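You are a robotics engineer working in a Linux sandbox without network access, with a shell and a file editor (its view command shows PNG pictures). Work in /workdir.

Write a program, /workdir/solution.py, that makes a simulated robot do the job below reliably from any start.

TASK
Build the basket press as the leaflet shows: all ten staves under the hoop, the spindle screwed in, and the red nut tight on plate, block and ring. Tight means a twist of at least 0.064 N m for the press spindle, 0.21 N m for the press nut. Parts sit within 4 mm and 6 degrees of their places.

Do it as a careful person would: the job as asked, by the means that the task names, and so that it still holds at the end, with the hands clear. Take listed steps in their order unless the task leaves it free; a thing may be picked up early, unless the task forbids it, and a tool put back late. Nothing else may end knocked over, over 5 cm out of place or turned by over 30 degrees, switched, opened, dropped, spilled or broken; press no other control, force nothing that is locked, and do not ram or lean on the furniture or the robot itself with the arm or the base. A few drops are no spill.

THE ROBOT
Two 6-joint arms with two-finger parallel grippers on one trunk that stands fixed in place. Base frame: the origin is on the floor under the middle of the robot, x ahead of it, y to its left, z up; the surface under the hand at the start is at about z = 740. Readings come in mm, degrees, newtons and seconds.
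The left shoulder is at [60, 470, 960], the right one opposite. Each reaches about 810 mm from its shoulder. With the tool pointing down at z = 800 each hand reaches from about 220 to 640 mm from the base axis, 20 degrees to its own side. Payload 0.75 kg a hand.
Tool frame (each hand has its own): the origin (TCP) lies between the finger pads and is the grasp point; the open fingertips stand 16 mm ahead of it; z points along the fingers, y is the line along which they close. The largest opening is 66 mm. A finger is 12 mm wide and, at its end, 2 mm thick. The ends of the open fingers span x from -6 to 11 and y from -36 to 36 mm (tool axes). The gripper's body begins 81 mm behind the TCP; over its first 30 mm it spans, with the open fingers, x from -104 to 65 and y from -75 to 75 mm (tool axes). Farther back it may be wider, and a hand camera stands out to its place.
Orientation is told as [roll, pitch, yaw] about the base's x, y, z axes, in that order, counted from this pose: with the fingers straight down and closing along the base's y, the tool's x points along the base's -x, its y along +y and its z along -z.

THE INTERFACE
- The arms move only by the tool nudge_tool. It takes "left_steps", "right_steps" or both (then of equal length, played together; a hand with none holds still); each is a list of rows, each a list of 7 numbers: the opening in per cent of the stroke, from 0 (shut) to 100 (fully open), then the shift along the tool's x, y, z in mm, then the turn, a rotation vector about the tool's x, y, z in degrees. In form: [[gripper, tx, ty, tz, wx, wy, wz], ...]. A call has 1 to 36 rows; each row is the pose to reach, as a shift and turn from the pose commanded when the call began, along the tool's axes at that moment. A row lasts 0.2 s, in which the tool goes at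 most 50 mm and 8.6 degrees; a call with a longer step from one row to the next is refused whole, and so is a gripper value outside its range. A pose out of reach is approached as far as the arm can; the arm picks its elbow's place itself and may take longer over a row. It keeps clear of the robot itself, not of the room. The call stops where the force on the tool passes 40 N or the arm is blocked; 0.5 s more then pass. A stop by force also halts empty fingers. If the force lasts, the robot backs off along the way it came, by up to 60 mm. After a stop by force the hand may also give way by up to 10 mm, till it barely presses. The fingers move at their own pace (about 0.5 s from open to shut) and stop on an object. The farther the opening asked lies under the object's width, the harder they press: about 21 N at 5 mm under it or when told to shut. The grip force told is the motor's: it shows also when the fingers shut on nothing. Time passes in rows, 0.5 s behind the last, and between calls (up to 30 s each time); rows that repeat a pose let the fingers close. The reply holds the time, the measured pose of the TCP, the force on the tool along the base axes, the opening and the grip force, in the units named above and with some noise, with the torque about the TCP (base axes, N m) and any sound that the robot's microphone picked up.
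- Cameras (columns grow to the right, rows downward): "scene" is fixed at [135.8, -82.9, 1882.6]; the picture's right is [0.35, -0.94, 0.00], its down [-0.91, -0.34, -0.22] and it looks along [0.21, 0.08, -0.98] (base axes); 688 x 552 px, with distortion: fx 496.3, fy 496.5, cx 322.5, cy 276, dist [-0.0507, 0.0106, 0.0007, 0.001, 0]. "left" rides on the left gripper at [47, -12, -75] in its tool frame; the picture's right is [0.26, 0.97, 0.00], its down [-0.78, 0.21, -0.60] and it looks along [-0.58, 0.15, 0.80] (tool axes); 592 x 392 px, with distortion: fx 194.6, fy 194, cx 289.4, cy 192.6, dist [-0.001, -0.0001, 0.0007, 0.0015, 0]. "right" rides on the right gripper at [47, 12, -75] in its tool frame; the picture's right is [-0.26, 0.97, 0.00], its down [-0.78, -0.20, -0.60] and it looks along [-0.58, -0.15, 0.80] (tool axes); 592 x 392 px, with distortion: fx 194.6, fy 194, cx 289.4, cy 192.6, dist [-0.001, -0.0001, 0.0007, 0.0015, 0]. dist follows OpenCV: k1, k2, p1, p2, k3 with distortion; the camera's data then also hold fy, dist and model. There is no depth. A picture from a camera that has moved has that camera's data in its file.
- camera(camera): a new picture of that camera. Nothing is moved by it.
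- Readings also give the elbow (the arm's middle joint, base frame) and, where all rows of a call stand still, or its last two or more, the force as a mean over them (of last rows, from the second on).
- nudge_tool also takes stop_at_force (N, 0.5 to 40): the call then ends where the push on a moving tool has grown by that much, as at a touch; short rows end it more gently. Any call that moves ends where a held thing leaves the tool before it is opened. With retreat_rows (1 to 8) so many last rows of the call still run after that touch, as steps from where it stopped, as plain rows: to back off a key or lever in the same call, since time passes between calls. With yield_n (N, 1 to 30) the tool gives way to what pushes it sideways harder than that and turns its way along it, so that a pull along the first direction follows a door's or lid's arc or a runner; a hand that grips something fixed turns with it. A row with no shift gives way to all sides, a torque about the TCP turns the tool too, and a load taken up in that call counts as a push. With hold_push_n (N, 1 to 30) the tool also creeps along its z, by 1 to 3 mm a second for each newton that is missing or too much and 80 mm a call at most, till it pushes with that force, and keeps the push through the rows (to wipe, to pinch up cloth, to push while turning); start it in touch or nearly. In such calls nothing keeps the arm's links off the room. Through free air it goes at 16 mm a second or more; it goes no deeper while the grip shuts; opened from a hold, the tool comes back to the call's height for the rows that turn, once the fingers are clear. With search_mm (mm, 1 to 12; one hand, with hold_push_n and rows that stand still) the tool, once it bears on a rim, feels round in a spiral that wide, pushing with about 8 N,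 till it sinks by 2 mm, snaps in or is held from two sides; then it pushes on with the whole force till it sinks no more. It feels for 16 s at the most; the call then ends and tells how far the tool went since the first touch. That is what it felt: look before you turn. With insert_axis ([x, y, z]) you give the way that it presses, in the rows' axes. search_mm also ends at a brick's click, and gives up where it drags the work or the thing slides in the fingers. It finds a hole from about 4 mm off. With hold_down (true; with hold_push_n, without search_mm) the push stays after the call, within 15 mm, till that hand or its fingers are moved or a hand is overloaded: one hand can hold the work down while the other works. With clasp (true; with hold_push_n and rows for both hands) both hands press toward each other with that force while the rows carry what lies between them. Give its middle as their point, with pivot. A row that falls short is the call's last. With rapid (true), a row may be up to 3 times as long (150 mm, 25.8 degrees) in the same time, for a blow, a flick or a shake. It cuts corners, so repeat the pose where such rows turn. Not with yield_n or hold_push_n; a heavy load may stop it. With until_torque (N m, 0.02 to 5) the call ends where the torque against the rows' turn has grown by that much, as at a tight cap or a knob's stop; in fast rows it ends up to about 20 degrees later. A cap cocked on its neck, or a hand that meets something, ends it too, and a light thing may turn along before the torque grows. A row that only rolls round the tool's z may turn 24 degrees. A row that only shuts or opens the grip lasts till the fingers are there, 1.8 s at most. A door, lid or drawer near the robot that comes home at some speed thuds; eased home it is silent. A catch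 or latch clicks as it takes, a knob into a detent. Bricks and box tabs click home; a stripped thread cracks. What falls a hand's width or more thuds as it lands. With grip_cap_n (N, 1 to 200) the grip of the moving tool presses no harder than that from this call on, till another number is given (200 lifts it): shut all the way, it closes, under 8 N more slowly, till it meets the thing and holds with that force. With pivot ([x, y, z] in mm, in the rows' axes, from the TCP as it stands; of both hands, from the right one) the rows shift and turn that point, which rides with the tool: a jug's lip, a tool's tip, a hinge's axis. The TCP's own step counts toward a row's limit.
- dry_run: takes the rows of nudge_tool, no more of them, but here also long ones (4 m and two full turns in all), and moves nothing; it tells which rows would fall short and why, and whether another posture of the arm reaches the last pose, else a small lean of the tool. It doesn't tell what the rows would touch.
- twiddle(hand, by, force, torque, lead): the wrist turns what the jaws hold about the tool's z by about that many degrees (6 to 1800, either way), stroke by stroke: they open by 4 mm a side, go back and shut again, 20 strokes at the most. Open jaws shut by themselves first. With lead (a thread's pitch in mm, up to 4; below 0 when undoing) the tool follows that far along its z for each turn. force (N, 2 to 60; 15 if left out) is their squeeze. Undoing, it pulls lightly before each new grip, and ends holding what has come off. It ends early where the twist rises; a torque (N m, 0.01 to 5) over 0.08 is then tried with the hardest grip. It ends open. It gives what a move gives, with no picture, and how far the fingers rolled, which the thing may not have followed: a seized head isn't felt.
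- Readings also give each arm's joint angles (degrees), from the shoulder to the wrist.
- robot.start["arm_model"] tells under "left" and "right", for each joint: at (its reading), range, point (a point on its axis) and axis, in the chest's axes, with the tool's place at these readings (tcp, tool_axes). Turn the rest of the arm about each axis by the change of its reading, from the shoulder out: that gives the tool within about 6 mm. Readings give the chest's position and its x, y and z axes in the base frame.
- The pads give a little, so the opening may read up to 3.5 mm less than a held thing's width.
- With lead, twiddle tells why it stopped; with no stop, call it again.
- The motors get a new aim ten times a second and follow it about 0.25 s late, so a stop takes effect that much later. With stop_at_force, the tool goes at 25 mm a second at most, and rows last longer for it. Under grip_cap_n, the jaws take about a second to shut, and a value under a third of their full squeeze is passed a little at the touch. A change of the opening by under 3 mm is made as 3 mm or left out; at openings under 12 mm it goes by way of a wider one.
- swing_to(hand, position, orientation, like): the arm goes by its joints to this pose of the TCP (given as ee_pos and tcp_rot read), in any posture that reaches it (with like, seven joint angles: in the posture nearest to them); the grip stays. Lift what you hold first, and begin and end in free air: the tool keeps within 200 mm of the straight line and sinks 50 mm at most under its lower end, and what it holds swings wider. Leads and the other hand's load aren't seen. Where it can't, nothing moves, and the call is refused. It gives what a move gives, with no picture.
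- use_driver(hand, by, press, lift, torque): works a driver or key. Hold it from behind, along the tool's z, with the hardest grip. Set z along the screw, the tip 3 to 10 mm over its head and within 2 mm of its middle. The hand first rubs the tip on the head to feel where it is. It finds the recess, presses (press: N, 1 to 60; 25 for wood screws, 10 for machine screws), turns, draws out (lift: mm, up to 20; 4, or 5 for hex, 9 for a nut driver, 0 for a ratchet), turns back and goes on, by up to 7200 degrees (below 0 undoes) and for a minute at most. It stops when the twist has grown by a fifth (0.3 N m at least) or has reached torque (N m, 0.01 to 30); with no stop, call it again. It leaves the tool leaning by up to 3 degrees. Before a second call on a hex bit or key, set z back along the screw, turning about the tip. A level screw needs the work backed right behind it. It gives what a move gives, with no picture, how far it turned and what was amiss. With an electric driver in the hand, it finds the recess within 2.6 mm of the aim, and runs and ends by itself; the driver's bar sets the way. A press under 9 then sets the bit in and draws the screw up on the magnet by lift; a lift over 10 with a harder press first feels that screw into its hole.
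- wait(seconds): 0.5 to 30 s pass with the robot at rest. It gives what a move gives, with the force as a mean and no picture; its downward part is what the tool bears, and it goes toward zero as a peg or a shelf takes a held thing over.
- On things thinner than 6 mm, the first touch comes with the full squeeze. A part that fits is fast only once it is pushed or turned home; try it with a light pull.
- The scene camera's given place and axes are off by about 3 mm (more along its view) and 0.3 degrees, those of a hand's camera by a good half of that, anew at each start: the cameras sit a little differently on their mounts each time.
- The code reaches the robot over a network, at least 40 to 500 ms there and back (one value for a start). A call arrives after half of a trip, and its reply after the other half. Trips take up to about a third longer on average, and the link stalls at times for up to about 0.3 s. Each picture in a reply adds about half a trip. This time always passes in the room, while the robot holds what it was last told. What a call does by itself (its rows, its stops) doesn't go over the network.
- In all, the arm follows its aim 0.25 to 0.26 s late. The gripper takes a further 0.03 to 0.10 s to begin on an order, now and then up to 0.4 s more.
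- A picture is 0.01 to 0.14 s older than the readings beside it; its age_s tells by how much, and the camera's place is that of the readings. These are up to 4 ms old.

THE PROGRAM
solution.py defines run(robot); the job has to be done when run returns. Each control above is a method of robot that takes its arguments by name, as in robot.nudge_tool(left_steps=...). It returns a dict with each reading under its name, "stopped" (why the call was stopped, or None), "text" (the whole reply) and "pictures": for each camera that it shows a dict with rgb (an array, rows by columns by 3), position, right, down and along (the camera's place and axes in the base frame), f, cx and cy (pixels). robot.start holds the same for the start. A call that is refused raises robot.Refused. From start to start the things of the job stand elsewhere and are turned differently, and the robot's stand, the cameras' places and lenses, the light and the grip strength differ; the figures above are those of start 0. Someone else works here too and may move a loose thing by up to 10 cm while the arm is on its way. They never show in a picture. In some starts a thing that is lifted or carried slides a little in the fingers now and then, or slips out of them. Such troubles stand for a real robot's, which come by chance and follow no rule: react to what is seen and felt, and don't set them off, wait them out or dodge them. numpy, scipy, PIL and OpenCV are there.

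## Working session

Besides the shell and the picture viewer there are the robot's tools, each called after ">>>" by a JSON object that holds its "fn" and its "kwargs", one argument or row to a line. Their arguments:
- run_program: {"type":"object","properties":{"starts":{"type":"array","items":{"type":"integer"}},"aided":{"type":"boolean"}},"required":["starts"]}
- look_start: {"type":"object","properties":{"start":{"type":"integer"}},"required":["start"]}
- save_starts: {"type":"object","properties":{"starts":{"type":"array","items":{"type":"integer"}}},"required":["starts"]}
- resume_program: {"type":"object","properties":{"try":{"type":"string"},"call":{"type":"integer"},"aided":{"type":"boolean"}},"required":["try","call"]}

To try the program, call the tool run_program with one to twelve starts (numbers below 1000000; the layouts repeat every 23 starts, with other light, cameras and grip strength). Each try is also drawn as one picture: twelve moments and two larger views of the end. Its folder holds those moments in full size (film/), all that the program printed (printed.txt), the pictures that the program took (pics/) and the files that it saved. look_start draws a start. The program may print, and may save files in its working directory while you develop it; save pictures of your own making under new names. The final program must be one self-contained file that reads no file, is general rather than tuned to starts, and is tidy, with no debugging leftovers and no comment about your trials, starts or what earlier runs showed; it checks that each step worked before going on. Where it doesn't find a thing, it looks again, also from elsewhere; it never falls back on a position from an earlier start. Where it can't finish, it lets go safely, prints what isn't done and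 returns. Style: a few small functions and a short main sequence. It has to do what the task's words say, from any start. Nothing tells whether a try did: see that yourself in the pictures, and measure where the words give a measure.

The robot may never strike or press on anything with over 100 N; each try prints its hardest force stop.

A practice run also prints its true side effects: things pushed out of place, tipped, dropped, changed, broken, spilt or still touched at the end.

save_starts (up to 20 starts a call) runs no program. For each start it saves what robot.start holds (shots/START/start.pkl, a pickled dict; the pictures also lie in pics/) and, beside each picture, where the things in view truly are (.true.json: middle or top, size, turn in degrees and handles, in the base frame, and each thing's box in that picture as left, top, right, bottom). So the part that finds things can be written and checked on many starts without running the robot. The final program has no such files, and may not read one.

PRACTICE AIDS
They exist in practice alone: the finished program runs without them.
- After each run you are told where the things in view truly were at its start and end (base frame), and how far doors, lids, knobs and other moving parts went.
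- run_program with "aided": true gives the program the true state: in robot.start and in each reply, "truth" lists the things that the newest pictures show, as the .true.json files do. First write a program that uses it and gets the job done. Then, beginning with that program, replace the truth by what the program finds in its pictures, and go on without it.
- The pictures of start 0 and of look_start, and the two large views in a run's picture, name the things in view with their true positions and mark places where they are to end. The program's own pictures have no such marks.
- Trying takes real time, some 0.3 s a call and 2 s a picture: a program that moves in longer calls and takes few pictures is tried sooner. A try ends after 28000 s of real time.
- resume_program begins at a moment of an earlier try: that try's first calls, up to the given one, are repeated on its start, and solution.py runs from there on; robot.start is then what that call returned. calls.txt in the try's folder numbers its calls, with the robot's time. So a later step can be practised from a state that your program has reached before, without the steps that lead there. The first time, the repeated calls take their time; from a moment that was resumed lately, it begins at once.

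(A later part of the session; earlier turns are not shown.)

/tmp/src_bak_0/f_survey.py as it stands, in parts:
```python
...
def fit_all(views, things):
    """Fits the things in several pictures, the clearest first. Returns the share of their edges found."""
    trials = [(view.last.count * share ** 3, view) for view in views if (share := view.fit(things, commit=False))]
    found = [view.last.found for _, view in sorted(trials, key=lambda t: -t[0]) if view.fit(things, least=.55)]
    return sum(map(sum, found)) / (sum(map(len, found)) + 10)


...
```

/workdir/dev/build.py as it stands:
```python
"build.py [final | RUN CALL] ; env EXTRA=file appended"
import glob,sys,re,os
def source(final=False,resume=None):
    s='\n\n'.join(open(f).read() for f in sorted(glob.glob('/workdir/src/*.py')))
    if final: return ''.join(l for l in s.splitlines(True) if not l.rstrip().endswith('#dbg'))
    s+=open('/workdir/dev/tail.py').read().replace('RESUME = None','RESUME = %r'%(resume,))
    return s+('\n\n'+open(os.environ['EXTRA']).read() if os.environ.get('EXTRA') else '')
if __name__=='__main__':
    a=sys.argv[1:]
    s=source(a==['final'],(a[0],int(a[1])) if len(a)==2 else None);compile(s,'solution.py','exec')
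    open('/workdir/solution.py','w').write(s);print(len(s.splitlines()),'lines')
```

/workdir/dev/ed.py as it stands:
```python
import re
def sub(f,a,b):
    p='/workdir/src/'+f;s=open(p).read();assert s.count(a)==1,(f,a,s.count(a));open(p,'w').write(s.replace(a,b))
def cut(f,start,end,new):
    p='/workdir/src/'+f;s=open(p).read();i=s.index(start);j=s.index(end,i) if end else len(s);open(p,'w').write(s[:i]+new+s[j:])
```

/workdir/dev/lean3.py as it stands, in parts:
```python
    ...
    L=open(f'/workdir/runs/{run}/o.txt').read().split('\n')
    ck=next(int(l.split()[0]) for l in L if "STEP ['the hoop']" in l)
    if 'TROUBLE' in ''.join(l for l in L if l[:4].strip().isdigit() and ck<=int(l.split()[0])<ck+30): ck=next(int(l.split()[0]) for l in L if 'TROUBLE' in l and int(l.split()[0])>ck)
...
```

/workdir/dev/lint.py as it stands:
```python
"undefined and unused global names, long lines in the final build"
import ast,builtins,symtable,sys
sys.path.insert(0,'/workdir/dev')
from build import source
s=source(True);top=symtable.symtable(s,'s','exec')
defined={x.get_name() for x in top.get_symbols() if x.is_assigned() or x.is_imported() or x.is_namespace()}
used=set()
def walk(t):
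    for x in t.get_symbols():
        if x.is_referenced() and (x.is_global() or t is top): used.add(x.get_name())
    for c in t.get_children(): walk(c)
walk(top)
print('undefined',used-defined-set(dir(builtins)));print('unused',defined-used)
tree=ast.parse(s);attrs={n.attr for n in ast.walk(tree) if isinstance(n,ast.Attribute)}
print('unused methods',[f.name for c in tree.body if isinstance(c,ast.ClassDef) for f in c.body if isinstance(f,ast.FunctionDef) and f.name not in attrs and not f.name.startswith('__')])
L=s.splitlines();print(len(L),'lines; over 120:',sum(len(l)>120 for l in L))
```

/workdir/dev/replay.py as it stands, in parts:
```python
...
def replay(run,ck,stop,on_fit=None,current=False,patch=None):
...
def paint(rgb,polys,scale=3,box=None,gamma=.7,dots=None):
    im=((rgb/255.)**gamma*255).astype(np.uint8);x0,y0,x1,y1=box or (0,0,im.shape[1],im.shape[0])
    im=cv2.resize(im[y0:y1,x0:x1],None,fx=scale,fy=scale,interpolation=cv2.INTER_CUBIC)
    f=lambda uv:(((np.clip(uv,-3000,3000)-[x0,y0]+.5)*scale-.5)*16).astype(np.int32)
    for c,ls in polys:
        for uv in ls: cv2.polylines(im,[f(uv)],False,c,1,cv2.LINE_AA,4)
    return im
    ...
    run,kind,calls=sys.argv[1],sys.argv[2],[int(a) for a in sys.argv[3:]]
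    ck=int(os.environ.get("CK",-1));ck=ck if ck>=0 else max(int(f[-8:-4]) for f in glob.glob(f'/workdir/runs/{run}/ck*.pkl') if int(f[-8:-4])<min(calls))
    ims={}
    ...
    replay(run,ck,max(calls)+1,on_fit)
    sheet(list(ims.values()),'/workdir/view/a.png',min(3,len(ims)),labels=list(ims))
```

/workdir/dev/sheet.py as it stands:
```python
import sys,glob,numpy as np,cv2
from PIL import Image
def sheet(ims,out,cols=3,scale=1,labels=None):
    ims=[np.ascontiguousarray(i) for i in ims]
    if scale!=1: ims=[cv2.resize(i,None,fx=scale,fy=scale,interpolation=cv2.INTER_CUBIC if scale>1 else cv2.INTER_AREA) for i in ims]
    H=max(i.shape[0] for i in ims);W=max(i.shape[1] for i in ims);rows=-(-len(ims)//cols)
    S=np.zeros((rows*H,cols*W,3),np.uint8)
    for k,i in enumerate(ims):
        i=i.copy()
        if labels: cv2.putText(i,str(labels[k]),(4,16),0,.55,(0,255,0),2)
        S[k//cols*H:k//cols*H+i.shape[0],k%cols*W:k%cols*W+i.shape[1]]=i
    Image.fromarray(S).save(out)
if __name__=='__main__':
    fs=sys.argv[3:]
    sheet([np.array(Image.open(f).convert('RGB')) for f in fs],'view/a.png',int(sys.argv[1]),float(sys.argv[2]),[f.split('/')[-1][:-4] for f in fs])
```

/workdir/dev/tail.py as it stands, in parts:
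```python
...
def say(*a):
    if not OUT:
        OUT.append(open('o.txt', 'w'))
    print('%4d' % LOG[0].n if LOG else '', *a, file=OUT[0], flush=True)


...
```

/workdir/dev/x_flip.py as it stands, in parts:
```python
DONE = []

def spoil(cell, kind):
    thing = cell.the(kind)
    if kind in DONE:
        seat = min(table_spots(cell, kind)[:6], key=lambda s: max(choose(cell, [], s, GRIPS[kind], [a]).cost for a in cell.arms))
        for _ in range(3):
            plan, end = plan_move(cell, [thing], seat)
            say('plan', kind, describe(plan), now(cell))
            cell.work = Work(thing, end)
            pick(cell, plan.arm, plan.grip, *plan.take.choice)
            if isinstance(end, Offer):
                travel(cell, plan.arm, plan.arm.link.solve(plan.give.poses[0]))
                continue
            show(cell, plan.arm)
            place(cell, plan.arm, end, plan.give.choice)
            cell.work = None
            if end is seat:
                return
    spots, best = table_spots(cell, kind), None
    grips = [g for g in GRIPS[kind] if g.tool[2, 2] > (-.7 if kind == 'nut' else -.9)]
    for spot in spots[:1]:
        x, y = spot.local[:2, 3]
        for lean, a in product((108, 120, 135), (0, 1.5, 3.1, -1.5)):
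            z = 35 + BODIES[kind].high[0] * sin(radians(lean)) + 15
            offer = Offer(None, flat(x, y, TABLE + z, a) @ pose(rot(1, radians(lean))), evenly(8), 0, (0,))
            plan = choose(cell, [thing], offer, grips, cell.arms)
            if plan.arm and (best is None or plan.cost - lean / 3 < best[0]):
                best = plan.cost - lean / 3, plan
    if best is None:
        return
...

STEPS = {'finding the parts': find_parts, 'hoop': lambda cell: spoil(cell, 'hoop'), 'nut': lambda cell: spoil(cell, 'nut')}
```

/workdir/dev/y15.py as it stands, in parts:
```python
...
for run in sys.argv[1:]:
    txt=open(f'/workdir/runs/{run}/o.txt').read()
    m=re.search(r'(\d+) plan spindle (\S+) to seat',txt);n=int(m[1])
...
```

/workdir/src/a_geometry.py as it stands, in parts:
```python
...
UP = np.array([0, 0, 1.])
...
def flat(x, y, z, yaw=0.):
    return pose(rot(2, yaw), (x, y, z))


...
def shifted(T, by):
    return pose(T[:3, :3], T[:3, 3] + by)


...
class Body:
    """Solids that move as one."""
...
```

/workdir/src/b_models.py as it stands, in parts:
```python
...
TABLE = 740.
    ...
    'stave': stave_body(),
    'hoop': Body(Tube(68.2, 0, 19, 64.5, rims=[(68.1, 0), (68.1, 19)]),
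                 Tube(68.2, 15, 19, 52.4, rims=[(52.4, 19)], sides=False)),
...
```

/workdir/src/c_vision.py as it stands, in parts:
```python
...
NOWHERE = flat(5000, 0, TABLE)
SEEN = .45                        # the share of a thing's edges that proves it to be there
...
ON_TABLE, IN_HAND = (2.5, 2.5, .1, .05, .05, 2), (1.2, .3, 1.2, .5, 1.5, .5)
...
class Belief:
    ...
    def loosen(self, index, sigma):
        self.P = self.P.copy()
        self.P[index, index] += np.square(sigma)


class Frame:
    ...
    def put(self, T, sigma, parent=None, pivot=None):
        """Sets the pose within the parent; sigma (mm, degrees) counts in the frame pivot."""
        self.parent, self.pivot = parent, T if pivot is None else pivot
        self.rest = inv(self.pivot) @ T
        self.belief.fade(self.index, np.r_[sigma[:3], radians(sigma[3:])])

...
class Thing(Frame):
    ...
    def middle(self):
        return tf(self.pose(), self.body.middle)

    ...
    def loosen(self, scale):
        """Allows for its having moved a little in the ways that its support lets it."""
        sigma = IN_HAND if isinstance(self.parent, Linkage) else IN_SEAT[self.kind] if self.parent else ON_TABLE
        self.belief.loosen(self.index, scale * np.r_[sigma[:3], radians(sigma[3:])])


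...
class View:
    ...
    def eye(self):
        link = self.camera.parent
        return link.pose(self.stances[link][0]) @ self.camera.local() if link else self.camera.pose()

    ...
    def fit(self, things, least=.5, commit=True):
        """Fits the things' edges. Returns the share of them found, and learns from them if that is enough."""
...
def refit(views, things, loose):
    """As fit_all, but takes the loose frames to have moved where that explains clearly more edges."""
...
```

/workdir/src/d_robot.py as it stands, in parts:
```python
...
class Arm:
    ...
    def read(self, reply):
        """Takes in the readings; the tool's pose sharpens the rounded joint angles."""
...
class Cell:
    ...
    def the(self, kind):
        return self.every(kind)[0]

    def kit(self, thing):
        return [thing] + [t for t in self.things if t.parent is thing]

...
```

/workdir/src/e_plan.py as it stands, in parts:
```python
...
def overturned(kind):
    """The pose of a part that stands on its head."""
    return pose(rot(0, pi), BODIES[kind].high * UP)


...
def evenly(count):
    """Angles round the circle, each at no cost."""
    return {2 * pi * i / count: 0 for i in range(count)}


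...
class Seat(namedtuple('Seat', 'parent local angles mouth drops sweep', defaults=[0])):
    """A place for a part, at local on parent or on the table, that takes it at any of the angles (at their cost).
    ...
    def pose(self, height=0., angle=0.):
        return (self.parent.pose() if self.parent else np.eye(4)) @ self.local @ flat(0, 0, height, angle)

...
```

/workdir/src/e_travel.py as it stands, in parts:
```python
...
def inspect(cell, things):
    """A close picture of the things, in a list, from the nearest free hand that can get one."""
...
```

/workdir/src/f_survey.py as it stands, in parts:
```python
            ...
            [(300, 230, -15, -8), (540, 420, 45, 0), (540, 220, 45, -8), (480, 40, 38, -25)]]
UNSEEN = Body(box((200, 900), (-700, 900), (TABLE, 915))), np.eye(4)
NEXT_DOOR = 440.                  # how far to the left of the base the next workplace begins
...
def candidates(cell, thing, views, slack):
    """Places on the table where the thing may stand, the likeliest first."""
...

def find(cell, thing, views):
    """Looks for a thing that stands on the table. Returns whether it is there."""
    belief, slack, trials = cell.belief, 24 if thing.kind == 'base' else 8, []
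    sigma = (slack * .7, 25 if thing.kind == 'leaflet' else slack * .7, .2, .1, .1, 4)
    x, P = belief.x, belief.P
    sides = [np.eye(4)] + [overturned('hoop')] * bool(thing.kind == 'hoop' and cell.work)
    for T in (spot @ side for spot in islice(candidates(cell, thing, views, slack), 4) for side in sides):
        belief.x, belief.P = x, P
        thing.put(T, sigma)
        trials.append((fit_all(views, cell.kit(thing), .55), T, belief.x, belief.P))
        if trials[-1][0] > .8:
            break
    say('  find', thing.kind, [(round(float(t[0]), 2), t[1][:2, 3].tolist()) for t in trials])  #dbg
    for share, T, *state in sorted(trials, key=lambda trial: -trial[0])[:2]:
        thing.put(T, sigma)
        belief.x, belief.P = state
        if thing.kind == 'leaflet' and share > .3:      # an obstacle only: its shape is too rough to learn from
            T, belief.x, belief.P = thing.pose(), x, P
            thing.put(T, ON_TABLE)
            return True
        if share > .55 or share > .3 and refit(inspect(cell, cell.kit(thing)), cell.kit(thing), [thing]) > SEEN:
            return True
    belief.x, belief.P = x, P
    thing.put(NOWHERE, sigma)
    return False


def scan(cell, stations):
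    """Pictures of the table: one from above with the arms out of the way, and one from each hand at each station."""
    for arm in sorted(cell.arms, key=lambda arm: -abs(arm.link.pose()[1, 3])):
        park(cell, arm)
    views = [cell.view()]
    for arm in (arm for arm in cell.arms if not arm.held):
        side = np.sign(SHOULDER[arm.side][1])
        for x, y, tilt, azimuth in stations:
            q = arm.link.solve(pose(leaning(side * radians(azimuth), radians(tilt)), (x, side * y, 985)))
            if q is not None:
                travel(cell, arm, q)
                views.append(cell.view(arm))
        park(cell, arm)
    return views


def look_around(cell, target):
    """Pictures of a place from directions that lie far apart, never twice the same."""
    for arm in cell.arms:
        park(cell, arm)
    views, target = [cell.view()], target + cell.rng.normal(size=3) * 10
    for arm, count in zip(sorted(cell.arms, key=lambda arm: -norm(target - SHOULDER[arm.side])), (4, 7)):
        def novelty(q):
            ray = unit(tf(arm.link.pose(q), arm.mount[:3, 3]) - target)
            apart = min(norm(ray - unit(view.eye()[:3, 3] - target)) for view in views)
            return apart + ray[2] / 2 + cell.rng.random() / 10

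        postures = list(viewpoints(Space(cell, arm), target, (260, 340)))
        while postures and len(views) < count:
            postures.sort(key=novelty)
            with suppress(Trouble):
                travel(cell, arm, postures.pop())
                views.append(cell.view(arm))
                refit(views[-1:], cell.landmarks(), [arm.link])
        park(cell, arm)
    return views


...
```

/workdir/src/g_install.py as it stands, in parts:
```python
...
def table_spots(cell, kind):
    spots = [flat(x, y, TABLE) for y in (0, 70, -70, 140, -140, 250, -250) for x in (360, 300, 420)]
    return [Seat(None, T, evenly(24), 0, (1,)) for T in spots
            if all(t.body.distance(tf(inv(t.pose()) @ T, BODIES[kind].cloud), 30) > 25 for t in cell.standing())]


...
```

```bash
cd /workdir; for s in 4 7 10 13; do echo == $s; grep -h "INJECT\|TROUBLE\|find hoop\|find nut\|plan\|gripped\|red\|searched\|placed\|REPLY" runs/055_start$s/o.txt | awk '$1>50' | cut -c1-200 | head -22; done
```

```text
== 4
  55   gripped 14.7 miss [-0.4  0.4 -0.8] [-0.   0.4  0.5]
  60 INJECT hoop [296.1  -9.5 836. ] -0.47961395740492974
  62 TROUBLE injected t=231 cpu=49
  80   searched -1.00 None [5000.     0.   749.5] [0. 0. 1.] TRUE [ 380. -110.  749.] yaw 84 tilt 180 (mine [4620.   110.     0.5])
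  99   find hoop [(0.5, [376.0, -114.0]), (0.58, [376.0, -114.0]), (0.37, [388.0, -92.0]), (0.36, [388.0, -92.0]), (0.22, [360.0, -94.0]), (0.56, [360.0, -94.0]), (0.27, [354.0, -126.0]), (0.26, [354.
== 7
  61   gripped 15.6 miss [-0.6 -1.  -0.3] [-0.3 -0.3  0.1]
  67 INJECT hoop [359.8 257.5 846.1] -0.304658250805605
  68 TROUBLE injected t=247 cpu=61
  87   searched -1.00 None [5000.     0.   749.5] [0. 0. 1.] TRUE [366. 174. 763.] yaw 59 tilt 11 (mine [4634.  -174.   -13.5])
 106   find hoop [(0.45, [368.0, 176.0]), (0.41, [368.0, 176.0]), (0.26, [348.0, 160.0]), (0.3, [348.0, 160.0]), (0.42, [372.0, 150.0]), (0.28, [372.0, 150.0]), (0.33, [360.0, 200.0]), (0.3, [360.0, 2
 108 plan hoop L8/w16/t20/z21/d1 t=369 cpu=82
 111 TROUBLE the hoop is not where it was t=387 cpu=84
 136   find hoop [(0.43, [368.0, 178.0]), (0.41, [368.0, 178.0]), (0.34, [350.0, 160.0]), (0.27, [350.0, 160.0]), (0.42, [374.0, 152.0]), (0.28, [374.0, 152.0]), (0.31, [360.0, 202.0]), (0.32, [360.0,
 138 plan hoop L8/w16/t20/z21/d1 t=457 cpu=99
 141 TROUBLE the hoop is not where it was t=475 cpu=101
 166   find hoop [(0.43, [368.0, 178.0]), (0.41, [368.0, 178.0]), (0.35, [350.0, 160.0]), (0.27, [350.0, 160.0]), (0.41, [374.0, 152.0]), (0.32, [374.0, 152.0]), (0.28, [360.0, 202.0]), (0.31, [360.0,
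 168 plan hoop L8/w16/t20/z21/d1 t=549 cpu=120
 171 TROUBLE the hoop is not where it was t=570 cpu=122
 196   find hoop [(0.41, [368.0, 178.0]), (0.41, [368.0, 178.0]), (0.33, [350.0, 160.0]), (0.29, [350.0, 160.0]), (0.43, [374.0, 152.0]), (0.29, [374.0, 152.0]), (0.3, [360.0, 202.0]), (0.29, [360.0, 
 198 plan hoop L8/w16/t20/z21/d1 t=644 cpu=143
 201 TROUBLE the hoop is not where it was t=667 cpu=145
 226   find hoop [(0.4, [368.0, 174.0]), (0.4, [368.0, 174.0]), (0.3, [376.0, 198.0]), (0.35, [376.0, 198.0]), (0.29, [346.0, 162.0]), (0.28, [346.0, 162.0]), (0.27, [368.0, 148.0]), (0.3, [368.0, 148
 228 plan hoop L8/w16/t20/z21/d1 t=741 cpu=163
 231 TROUBLE the hoop is not where it was t=760 cpu=164
== 10
  55   gripped 14.8 miss [ 0.6  0.  -0.5] [ 0.  -0.1  0.2]
  60 INJECT hoop [ 358.8 -255.6  842.6] -0.5158676479203802
  61 TROUBLE injected t=229 cpu=53
  73   REPLY nudge_tool None ['heard: thud']
  79   searched -1.00 None [5000.     0.   749.5] [-0. -0.  1.] TRUE [ 239. -319.  749.] yaw 35 tilt 0 (mine [4761.   319.     0.5])
  98   find hoop [(0.93, [252.0, -308.0])]
  98 plan hoop R8/w16/t20/z21/d1 t=331 cpu=68
 108   gripped 15.4 miss [0.7 0.3 1.6] [-0.7  1.  -0.3]
 136   placed [ 0.4 -0.3 -0.  -0.  -0.  -0.2] TRUE [294. -77. 749.] yaw -54 tilt 0 (mine [5.6 7.3 0.5])
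 146   gripped 28.1 miss [0.5 0.4 0.2] [0.2 0.4 0.1]
 152 INJECT nut [360.1 237.8 834.4] -0.30337528426792865
 153 TROUBLE injected t=466 cpu=83
 171   searched -1.00 None [5000.    0.  753.] [0. 0. 1.] TRUE [316. 149. 754.] yaw -159 tilt 180 (mine [4684. -149.   -1.])
 190   find nut [(0.61, [316.0, 152.0]), (0.26, [610.0, 62.0]), (0.32, [610.0, -252.0]), (0.07, [660.0, 192.0])]
 208   red (np.float64(0.6858974358974359), np.float64(0.8864468864468864)) TRUE [316. 149. 754.] yaw -159 tilt 180 (mine [ 3.8  6.1 -1. ])
 208 plan nut L6/w10/t-170/z5/d0 t=640 cpu=103
 220   gripped 10.0 miss [-0.   0.1 -0. ] [0.3 0.1 1.1]
 226 plan nut R3/w30/t30/z24/d1 t=679 cpu=130
 239   gripped 29.4 miss [ 0.1  0.1 -0.8] [ 0.1  0.2 -0.4]
 269   placed [ 1.8 -0.8  0.   0.  -0.  -0.1] TRUE [357.  63. 753.] yaw 150 tilt 0 (mine [4.6 8.1 0. ])
 269 plan nut L2/w30/t20/z23/d1 t=791 cpu=147
 282   gripped 29.4 miss [-0.1 -0.6  0.8] [-0.5 -0.2  0.4]
== 13
  59   gripped 14.0 miss [ 0.3 -0.  -0.6] [ 0.5 -0.1  0.2]
  64 INJECT hoop [296.3 -11.9 834.6] -0.4706459745034207
  66 TROUBLE injected t=259 cpu=69
  67   REPLY nudge_tool None ['heard: thud']
  85   searched -1.00 None [5000.     0.   749.5] [0. 0. 1.] TRUE [297. -14. 749.] yaw 95 tilt 0 (mine [4703.    14.     0.5])
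 104   find hoop [(0.78, [288.0, -14.0]), (0.61, [288.0, -14.0]), (0.77, [304.0, 6.0]), (0.25, [304.0, 6.0]), (0.73, [266.0, -26.0]), (0.28, [266.0, -26.0]), (0.28, [276.0, 8.0]), (0.6, [276.0, 8.0])]
 104 plan hoop R8/w16/t20/z21/d1 t=383 cpu=88
 112   gripped 14.5 miss [-0.5 -0.3 -0.6] [-0.2  0.4 -0.6]
 141   placed [-1.6  0.6  0.   0.  -0.   0.4] TRUE [ 426. -142.  749.] yaw 93 tilt 0 (mine [-6.6  0.4  0.5])
```

```bash
cd /workdir/dev; export OMP_NUM_THREADS=1 OPENBLAS_NUM_THREADS=1
python3 - <<'E'
from ed import *
cut('f_survey.py',"def find(cell, thing, views):","def scan(",'''def rests(cell, thing, spot, slack):
    """How a thing may rest at that spot, as arguments of put. After a fall it may be propped up or on its head."""
    sigma = (slack * .7, 25 if thing.kind == 'leaflet' else slack * .7, .2, .1, .1, 4)
    yield spot, sigma
    if cell.work and cell.work.thing is thing:
        sides = [spot, spot @ overturned('hoop')] if thing.kind == 'hoop' else [spot]
        yield from ((T, sigma) for T in sides[1:])
        yield from ((shifted(T, 6 * UP), PROPPED) for T in sides)


def find(cell, thing, views):
    """Looks for a thing that stands on the table. Returns whether it is there."""
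    belief, slack, trials = cell.belief, 24 if thing.kind == 'base' else 8, []
    x, P, spots = belief.x, belief.P, islice(candidates(cell, thing, views, slack), 4)
    for place in (place for spot in spots for place in rests(cell, thing, spot, slack)):
        belief.x, belief.P = x, P
        thing.put(*place)
        trials.append((fit_all(views, cell.kit(thing), .55) - .08 * (place[1] is PROPPED), place, belief.x, belief.P))
        if trials[-1][0] > .8:
            break
    say('  find', thing.kind, [(round(float(t[0]), 2), t[1][0][:2, 3].tolist()) for t in trials])  #dbg
    for share, place, *state in sorted(trials, key=lambda trial: -trial[0])[:2]:
        thing.put(*place)
        belief.x, belief.P = state
        if thing.kind == 'leaflet' and share > .3:      # an obstacle only: its shape is too rough to learn from
            T, belief.x, belief.P = thing.pose(), x, P
            thing.put(T, ON_TABLE)
            return True
        if share > .55 or share > .3 and refit(inspect(cell, cell.kit(thing)), cell.kit(thing), [thing]) > SEEN:
            return True
    belief.x, belief.P = x, P
    thing.put(NOWHERE, ON_TABLE)
    return False


''')
sub('f_survey.py',"UNSEEN = Body(","PROPPED = (6, 6, 6, 8, 8, 4)      # how far off a first find may be if the thing rests on another\nUNSEEN = Body(")
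E
cat > y33.py <<'E'
"y33.py RUN:CALL...: the first find after a mishap, with the current source"
from replay import *
import io,contextlib
for a in sys.argv[1:]:
    run,ck=a.split(':');ck=int(ck);out=[]
    def patch(ns):
        cur={};import build;exec(compile(build.source(),'cur','exec'),cur)
        for name in ('rests','find','overturned'):
            import types;f=cur[name];ns[name]=types.FunctionType(f.__code__,ns,name,f.__defaults__)
        ns['PROPPED']=eval(os.environ.get('PR','0')) or cur['PROPPED']
        fd=ns['find'];ns['inspect']=lambda *a:[];ns['say']=lambda *a:a[0]=='  find' and out.append(' '.join('%.2f'%t[0] for t in a[2]))
        def find(cell,thing,views):
            ok=fd(cell,thing,views);T=thing.pose()
            out.append('%s %s mid %s tilt %.0f %s'%(thing.kind,ok,thing.middle().round(),np.degrees(np.arccos(T[2,2].clip(-1,1))),ns['truth'](cell,thing)));raise Stop
        ns['find']=find
    with contextlib.redirect_stdout(io.StringIO()): replay(run,ck,ck+200,patch=patch)
    print(a,*out,sep='\n  ',flush=True)
E
python3 y33.py 055_start4:62 055_start7:68 055_start10:61 055_start10:153 055_start13:66 040_start38:890 052_start94:971 047_start75:890 2>&1 | tail -40
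```

```text
  hoop True mid [ 249. -310.  749.] tilt 0 TRUE [ 239. -319.  749.] yaw 35 tilt 0 (mine [9.9 9.  0.4])
055_start10:153
  0.61 0.47 0.26 0.21 0.32 0.30 0.07 0.07
  nut True mid [320. 155. 753.] tilt 0 
055_start13:66
  0.78 0.61 0.72 0.52 0.77 0.25 0.72 0.58 0.73 0.28 0.72 0.51 0.28 0.60 0.51 0.52
  hoop True mid [290. -13. 750.] tilt 0 TRUE [297. -14. 749.] yaw 95 tilt 0 (mine [-6.6  0.9  0.5])
040_start38:890
  0.43 0.55 0.42 0.45 0.29 0.28 0.29 0.48 0.34 0.54 0.34 0.53 0.23 0.25 0.25 0.49
  hoop False mid [5000.    0.  750.] tilt 0 TRUE [ 441. -384.  749.] yaw -131 tilt 180 (mine [4559.   384.     0.5])
052_start94:971
  0.57 0.47 0.44 0.35 0.29 0.24 0.36 0.28
  nut True mid [268.  91. 753.] tilt 0 
Traceback (most recent call last):
  File "/workdir/dev/y33.py", line 16, in <module>
    with contextlib.redirect_stdout(io.StringIO()): replay(run,ck,ck+200,patch=patch)
                                                    ~~~~~~^^^^^^^^^^^^^^^^^^^^^^^^^^^
  File "/workdir/dev/replay.py", line 52, in replay
    try: ns['run'](Replay(run,ck,stop))
         ~~~~~~~~~^^^^^^^^^^^^^^^^^^^^^
  File "solution.py", line 2474, in run
    print('%4d' % LOG[0].n if LOG else '', *a, file=OUT[0], flush=True)
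        ^^^^^^^^^^^
  File "solution.py", line 2357, in run
    for k in stave_order(cell, pockets):
                     ^^^^^^^^^^^^^^^^^^^
  File "solution.py", line 2332, in attempt
  File "solution.py", line 1997, in recover
    raise Trouble(f'no room to put the {thing.kind} down')
        ^^^^^^^^^^^^^^^^^^^^^
  File "solution.py", line 1505, in survey
    for arm in (arm for arm in cell.arms if not arm.held):
                     ^^^^^^^^^^^^^^^^^^^^
  File "solution.py", line 1465, in scan
    points = tf(inv(other.pose()), ground)
         ^^^^^^^^^^^
  File "solution.py", line 880, in view
    reply = self.robot.nudge_tool(**{side + '_steps': rows})
              ~~~~~~~~~~~~~~~~~~~^^^^^^^^^^^^^^^^^^^^^^^^^^^
KeyError: 'scene'
```

```bash
cd /workdir/dev; export OMP_NUM_THREADS=1 OPENBLAS_NUM_THREADS=1
python3 y33.py 055_start4:62 055_start7:68 2>&1 | tail
cat > y34.py <<'E'
"overlays of an overturned hoop"
from replay import *
import io,contextlib
ims=[]
for run,ck,xy in (('040_start38',890,(436,-384)),('055_start4',62,(376,-114))):
    box={}
    def patch(ns):
        la=ns['look_around']
        def look_around(cell,target):
            box['v']=la(cell,target);return box['v']
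        def find(cell,thing,views):
            vs=box['v']+views;thing.put(ns['flat'](*xy,740)@ns['pose'](ns['rot'](0,np.pi),(0,0,19)),(6,6,.2,.1,.1,4));ns['fit_all'](vs,[thing],.4)
            k=0
            for v in vs:
                if v.fit([thing],commit=False) and len(v.last.found)>40 and k<5:
                    k+=1;L=v.last;c=(L.uv.min(0)+L.uv.max(0))/2;size=int(min((L.uv.max(0)-L.uv.min(0)).max()+30,390));h,w=v.image.shape[:2]
                    x0=int(np.clip(c[0]-size/2,0,w-size));y0=int(np.clip(c[1]-size/2,0,h-size))
                    seg=lambda m:[np.array([p-n[::-1]*[1,-1]*1.5,p+n[::-1]*[1,-1]*1.5]) for p,n in zip(L.uv[m],L.normal[m])]
                    ims.append(paint(v.picture['rgb'],[((0,255,0),seg(L.found)),((255,0,0),seg(~L.found))],330/size,(x0,y0,x0+size,y0+size),.6))
            raise Stop
        ns['look_around'],ns['find']=look_around,find
    with contextlib.redirect_stdout(io.StringIO()): replay(run,ck,ck+200,patch=patch)
sheet(ims,'/workdir/view/a.png',5)
E
python3 y34.py
```

```text
055_start4:62
  0.50 0.58 0.59 0.63 0.37 0.36 0.42 0.42 0.22 0.56 0.31 0.54 0.27 0.26 0.19 0.22
  hoop True mid [ 380. -112.  741.] tilt 179 TRUE [ 380. -110.  749.] yaw 84 tilt 180 (mine [-0.3 -2.2 -8. ])
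055_start7:68
  0.45 0.41 0.79 0.65 0.26 0.30 0.35 0.36 0.42 0.28 0.54 0.31 0.33 0.30 0.80
  hoop True mid [367. 172. 760.] tilt 11 TRUE [366. 174. 763.] yaw 59 tilt 11 (mine [ 0.9 -2.5 -2.9])
```

View /workdir/view/a.png

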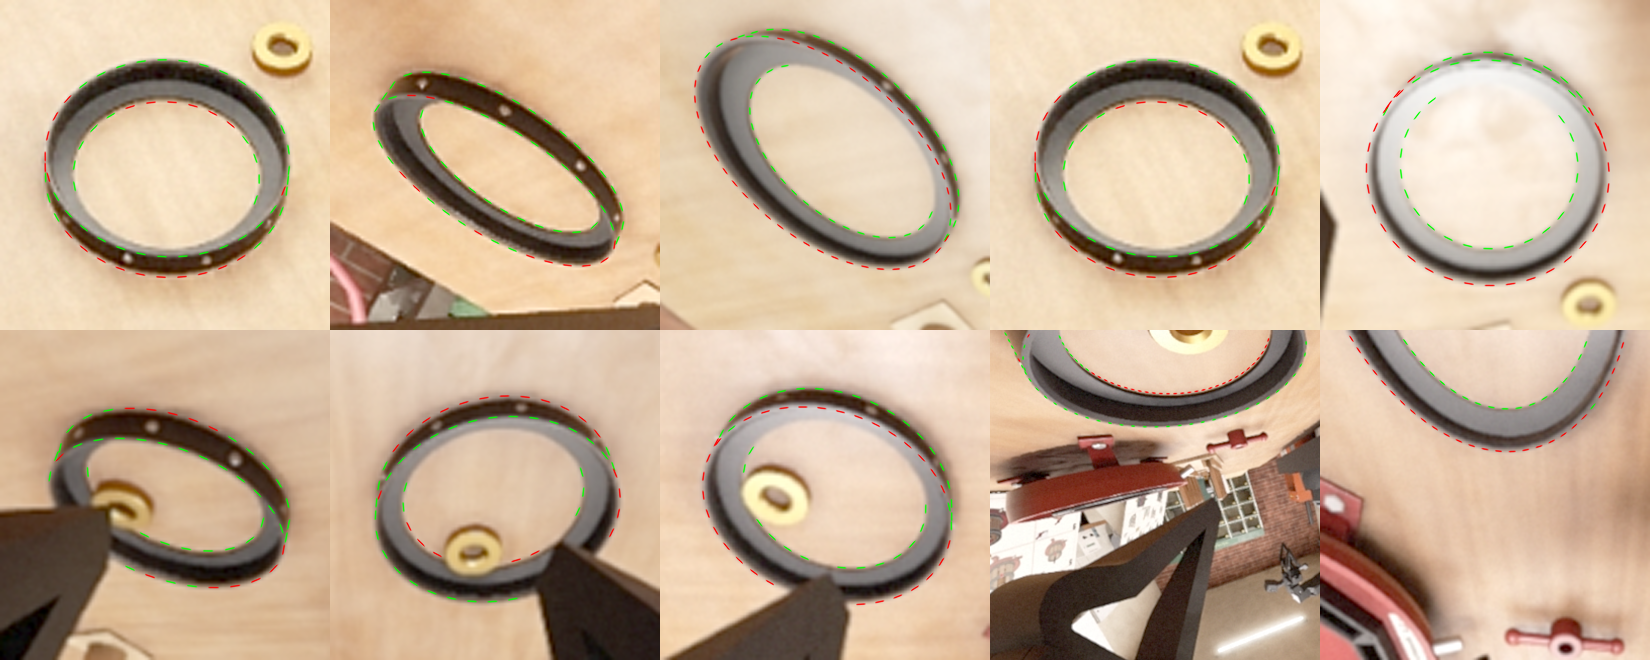

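```bash
cd /workdir/dev; export OMP_NUM_THREADS=1 OPENBLAS_NUM_THREADS=1
cat > y35.py <<'E'
"rims of an overturned hoop"
from replay import *
import io,contextlib
cases=[]
for run,ck,xy,flip in (('040_start38',890,(436,-384),1),('055_start4',62,(376,-114),1),('055_start10',61,(249,-310),0),('055_start13',66,(290,-13),0)):
    box={}
    def patch(ns):
        la=ns['look_around']
        def look_around(cell,target):
            box['v']=la(cell,target);return box['v']
        def find(cell,thing,views):
            cases.append((ns,cell,thing,box['v']+views,xy,flip,cell.belief.x,cell.belief.P));raise Stop
        ns['look_around'],ns['find']=look_around,find
    with contextlib.redirect_stdout(io.StringIO()): replay(run,ck,ck+200,patch=patch)
def score(p,which):
    out=[]
    for ns,cell,thing,vs,xy,flip,x,P in [c for c in cases if c[5] in which]:
        thing.body=ns['Body'](ns['Tube'](68.2,p[1],19,64.5,rims=[(p[0],p[1]),(p[2],p[3])]),ns['Tube'](68.2,15,19,52.4,rims=[(p[4],p[5])],sides=False))
        cell.belief.x,cell.belief.P=x,P
        thing.put(ns['flat'](*xy,740)@(ns['pose'](ns['rot'](0,np.pi),(0,0,19)) if flip else np.eye(4)),(4,4,.2,.1,.1,4));out.append(ns['fit_all'](vs,[thing],.4))
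    return np.array(out)
p=np.array([68.1,0,68.1,19,52.4,19]);best=score(p,[1]);print(best,score(p,[0]))
for step in (2,1):
  for i in (1,5,3,0,2,4):
    for sgn in (1,-1):
        while True:
            q=p.copy();q[i]+=sgn*step*(1 if i%2 else .4);s=score(q,[1])
            if s.sum()<=best.sum()+.005: break
            p,best=q,s;print(p,best.round(2),flush=True)
print(score(p,[0]))
E
timeout 570 python3 y35.py
```

```text
[0.6 0.6] [0.6 0.7]
[68.1  2.  68.1 19.  52.4 19. ] [0.8 0.8]
[68.1  4.  68.1 19.  52.4 19. ] [0.9 0.8]
[68.1  3.  68.1 19.  52.4 19. ] [0.9 0.9]
[67.7  3.  68.1 19.  52.4 19. ] [0.9 0.8]
[67.3  3.  68.1 19.  52.4 19. ] [0.9 0.8]
[67.3  3.  67.7 19.  52.4 19. ] [0.9 0.9]
[0.6 0.7]
```

```bash
cd /workdir/dev; export OMP_NUM_THREADS=1 OPENBLAS_NUM_THREADS=1
cat > y36.py <<'E'
"share of the hoop's edges by the height of its lower rim: y36.py RUN..."
from replay import *
import io,contextlib
for run in sys.argv[1:]:
    cks=sorted(int(f[-8:-4]) for f in glob.glob(f'/workdir/runs/{run}/ck*.pkl'))
    ck=[int(l.split()[0]) for l in open(f'/workdir/runs/{run}/o.txt') if "STEP ['the hoop']" in l][0];out=[]
    def on_fit(ns,cell,views,things,share):
        h=cell.the('hoop')
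        if things[0] is h and len(out)<12:
            b=cell.belief;x,P=b.x,b.P;body=h.body;row=[]
            for z in (0,1.5,3):
                h.body=ns['Body'](ns['Tube'](68.2,z,19,64.5,rims=[(68.1,z),(68.1,19)]),body.solids[1]);b.x,b.P=x,P;h.loosen(2);row.append(ns['fit_all'](views,[h]))
            h.body=body;b.x,b.P=x,P;out.append('%d %s: '%(views[0].tag[1],'hand' if h.parent and not hasattr(h.parent,'kind') else 'table' if not h.parent else 'press')+'/'.join('%.2f'%r for r in row))
    with contextlib.redirect_stdout(io.StringIO()): replay(run,ck,ck+75,on_fit)
    print(run,*out,sep='  ',flush=True)
E
timeout 570 python3 y36.py 052_start95 052_start96 052_start99
```

```text
052_start95  470 table: 0.91/0.91/0.87  472 table: 0.89/0.88/0.79  485 hand: 0.94/0.94/0.79  487 hand: 0.76/0.90/0.70  491 hand: 0.81/0.92/0.71  492 hand: 0.76/0.79/0.74  499 hand: 0.82/0.91/0.75  500 hand: 0.83/0.72/0.64
052_start96  428 table: 0.91/0.91/0.90  430 table: 0.89/0.91/0.91  438 hand: 0.88/0.88/0.86  440 hand: 0.86/0.85/0.85  444 hand: 0.88/0.83/0.86  445 hand: 0.82/0.83/0.72  449 hand: 0.81/0.82/0.81  450 hand: 0.84/0.82/0.72  452 hand: 0.82/0.80/0.83  453 hand: 0.85/0.87/0.71  464 table: 0.92/0.93/0.93  466 table: 0.93/0.90/0.85
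052_start99  506 table: 0.89/0.87/0.87  508 table: 0.89/0.89/0.82  521 hand: 0.89/0.89/0.88  523 hand: 0.73/0.90/0.89  527 hand: 0.70/0.89/0.85  528 hand: 0.67/0.70/0.58  532 hand: 0.83/0.89/0.82  533 hand: 0.62/0.68/0.59  540 hand: 0.74/0.86/0.81  541 hand: 0.67/0.66/0.65
```

```bash
cd /workdir/dev; export OMP_NUM_THREADS=1 OPENBLAS_NUM_THREADS=1
cat > y36.py <<'E'
"share of the hoop's edges by the heights of its rims: y36.py RUN..."
from replay import *
import io,contextlib
from collections import defaultdict
R=defaultdict(list);V=((0,19),(.5,18),(1,18),(1.5,18),(1,17.5))
for run in sys.argv[1:]:
    ck=[int(l.split()[0]) for l in open(f'/workdir/runs/{run}/o.txt') if "STEP ['the hoop']" in l][0]
    def on_fit(ns,cell,views,things,share):
        h=cell.the('hoop')
        if h in things and ns['shows'](views,[h])>25:
            b=cell.belief;x,P=b.x,b.P;body=h.body;row=[]
            for z,t in V:
                h.body=ns['Body'](ns['Tube'](68.2,0,t,64.5,rims=[(68.1,z),(68.1,t)]),ns['Tube'](68.2,15,t,52.4,rims=[(52.4,t)],sides=False));b.x,b.P=x,P;h.loosen(1);row.append(ns['fit_all'](views,[h]))
            h.body=body;b.x,b.P=x,P;R['hand' if h.parent and not hasattr(h.parent,'kind') else 'table' if not h.parent else 'press'].append(row)
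    with contextlib.redirect_stdout(io.StringIO()): replay(run,ck,ck+110,on_fit)
print(V)
for k,r in R.items(): print(k,len(r),*['%.3f'%m for m in np.mean(r,0)])
E
timeout 570 python3 y36.py 052_start95 052_start96 052_start99 052_start92 052_start93 052_start100
```

```text
((0, 19), (0.5, 18), (1, 18), (1.5, 18), (1, 17.5))
table 14 0.895 0.791 0.766 0.743 0.642
hand 50 0.815 0.816 0.782 0.735 0.738
press 34 0.718 0.797 0.780 0.761 0.741
```

```bash
cd /workdir/dev; export OMP_NUM_THREADS=1 OPENBLAS_NUM_THREADS=1
sed -i 's/V=((0,19).*/V=((0,19),(1,19),(1.5,19),(2,19),(1.5,18.5))/' y36.py; timeout 400 python3 y36.py 052_start95 052_start96 052_start99 052_start92 052_start93 052_start100
python3 - <<'E'
s=open('y35.py').read();s=s[:s.index("p=np.array")]+"""for z in (0,1,1.5,2,3): print(z,*['%.2f'%v for v in score([68.1,z,68.1,19,52.4,19],[0,1])])
"""
open('y35.py','w').write(s)
E
timeout 170 python3 y35.py
```

```text
((0, 19), (1, 19), (1.5, 19), (2, 19), (1.5, 18.5))
table 14 0.895 0.899 0.889 0.882 0.887
hand 50 0.815 0.835 0.817 0.786 0.788
press 34 0.718 0.729 0.711 0.695 0.757
0 0.63 0.58 0.62 0.69
1 0.77 0.74 0.62 0.75
1.5 0.82 0.77 0.62 0.75
2 0.84 0.80 0.62 0.74
3 0.86 0.86 0.60 0.71
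```

```bash
cd /workdir/dev; export OMP_NUM_THREADS=1 OPENBLAS_NUM_THREADS=1
python3 - <<'E'
from ed import *
sub('b_models.py',"rims=[(68.1, 0), (68.1, 19)]","rims=[(68.1, 1), (68.1, 19)]")
s=open('x_flip.py').read()
s=s.replace("        seat = min(table_spots(cell, kind)[:6], key","        seat = min(table_spots(cell, kind)[:6] or [HOME[kind]], key")
s=s.replace("    spots, best = table_spots(cell, kind), None\n","    spots, best = table_spots(cell, kind), None\n    HOME[kind] = Seat(None, flat(*thing.pose()[:2, 3], TABLE), evenly(24), 0, (1,))\n    spots = spots or [HOME[kind]]\n")
s=s.replace("DONE = []","DONE, HOME = [], {}")
s=s.replace(", 'nut': lambda cell: spoil(cell, 'nut')}","}")
open('x_flip.py','w').write(s)
E
python3 lint.py; cd ..; EXTRA=dev/x_flip.py python3 dev/build.py
```

```text
undefined set()
unused {'run'}
unused methods []
2427 lines; over 120: 0
2637 lines
```

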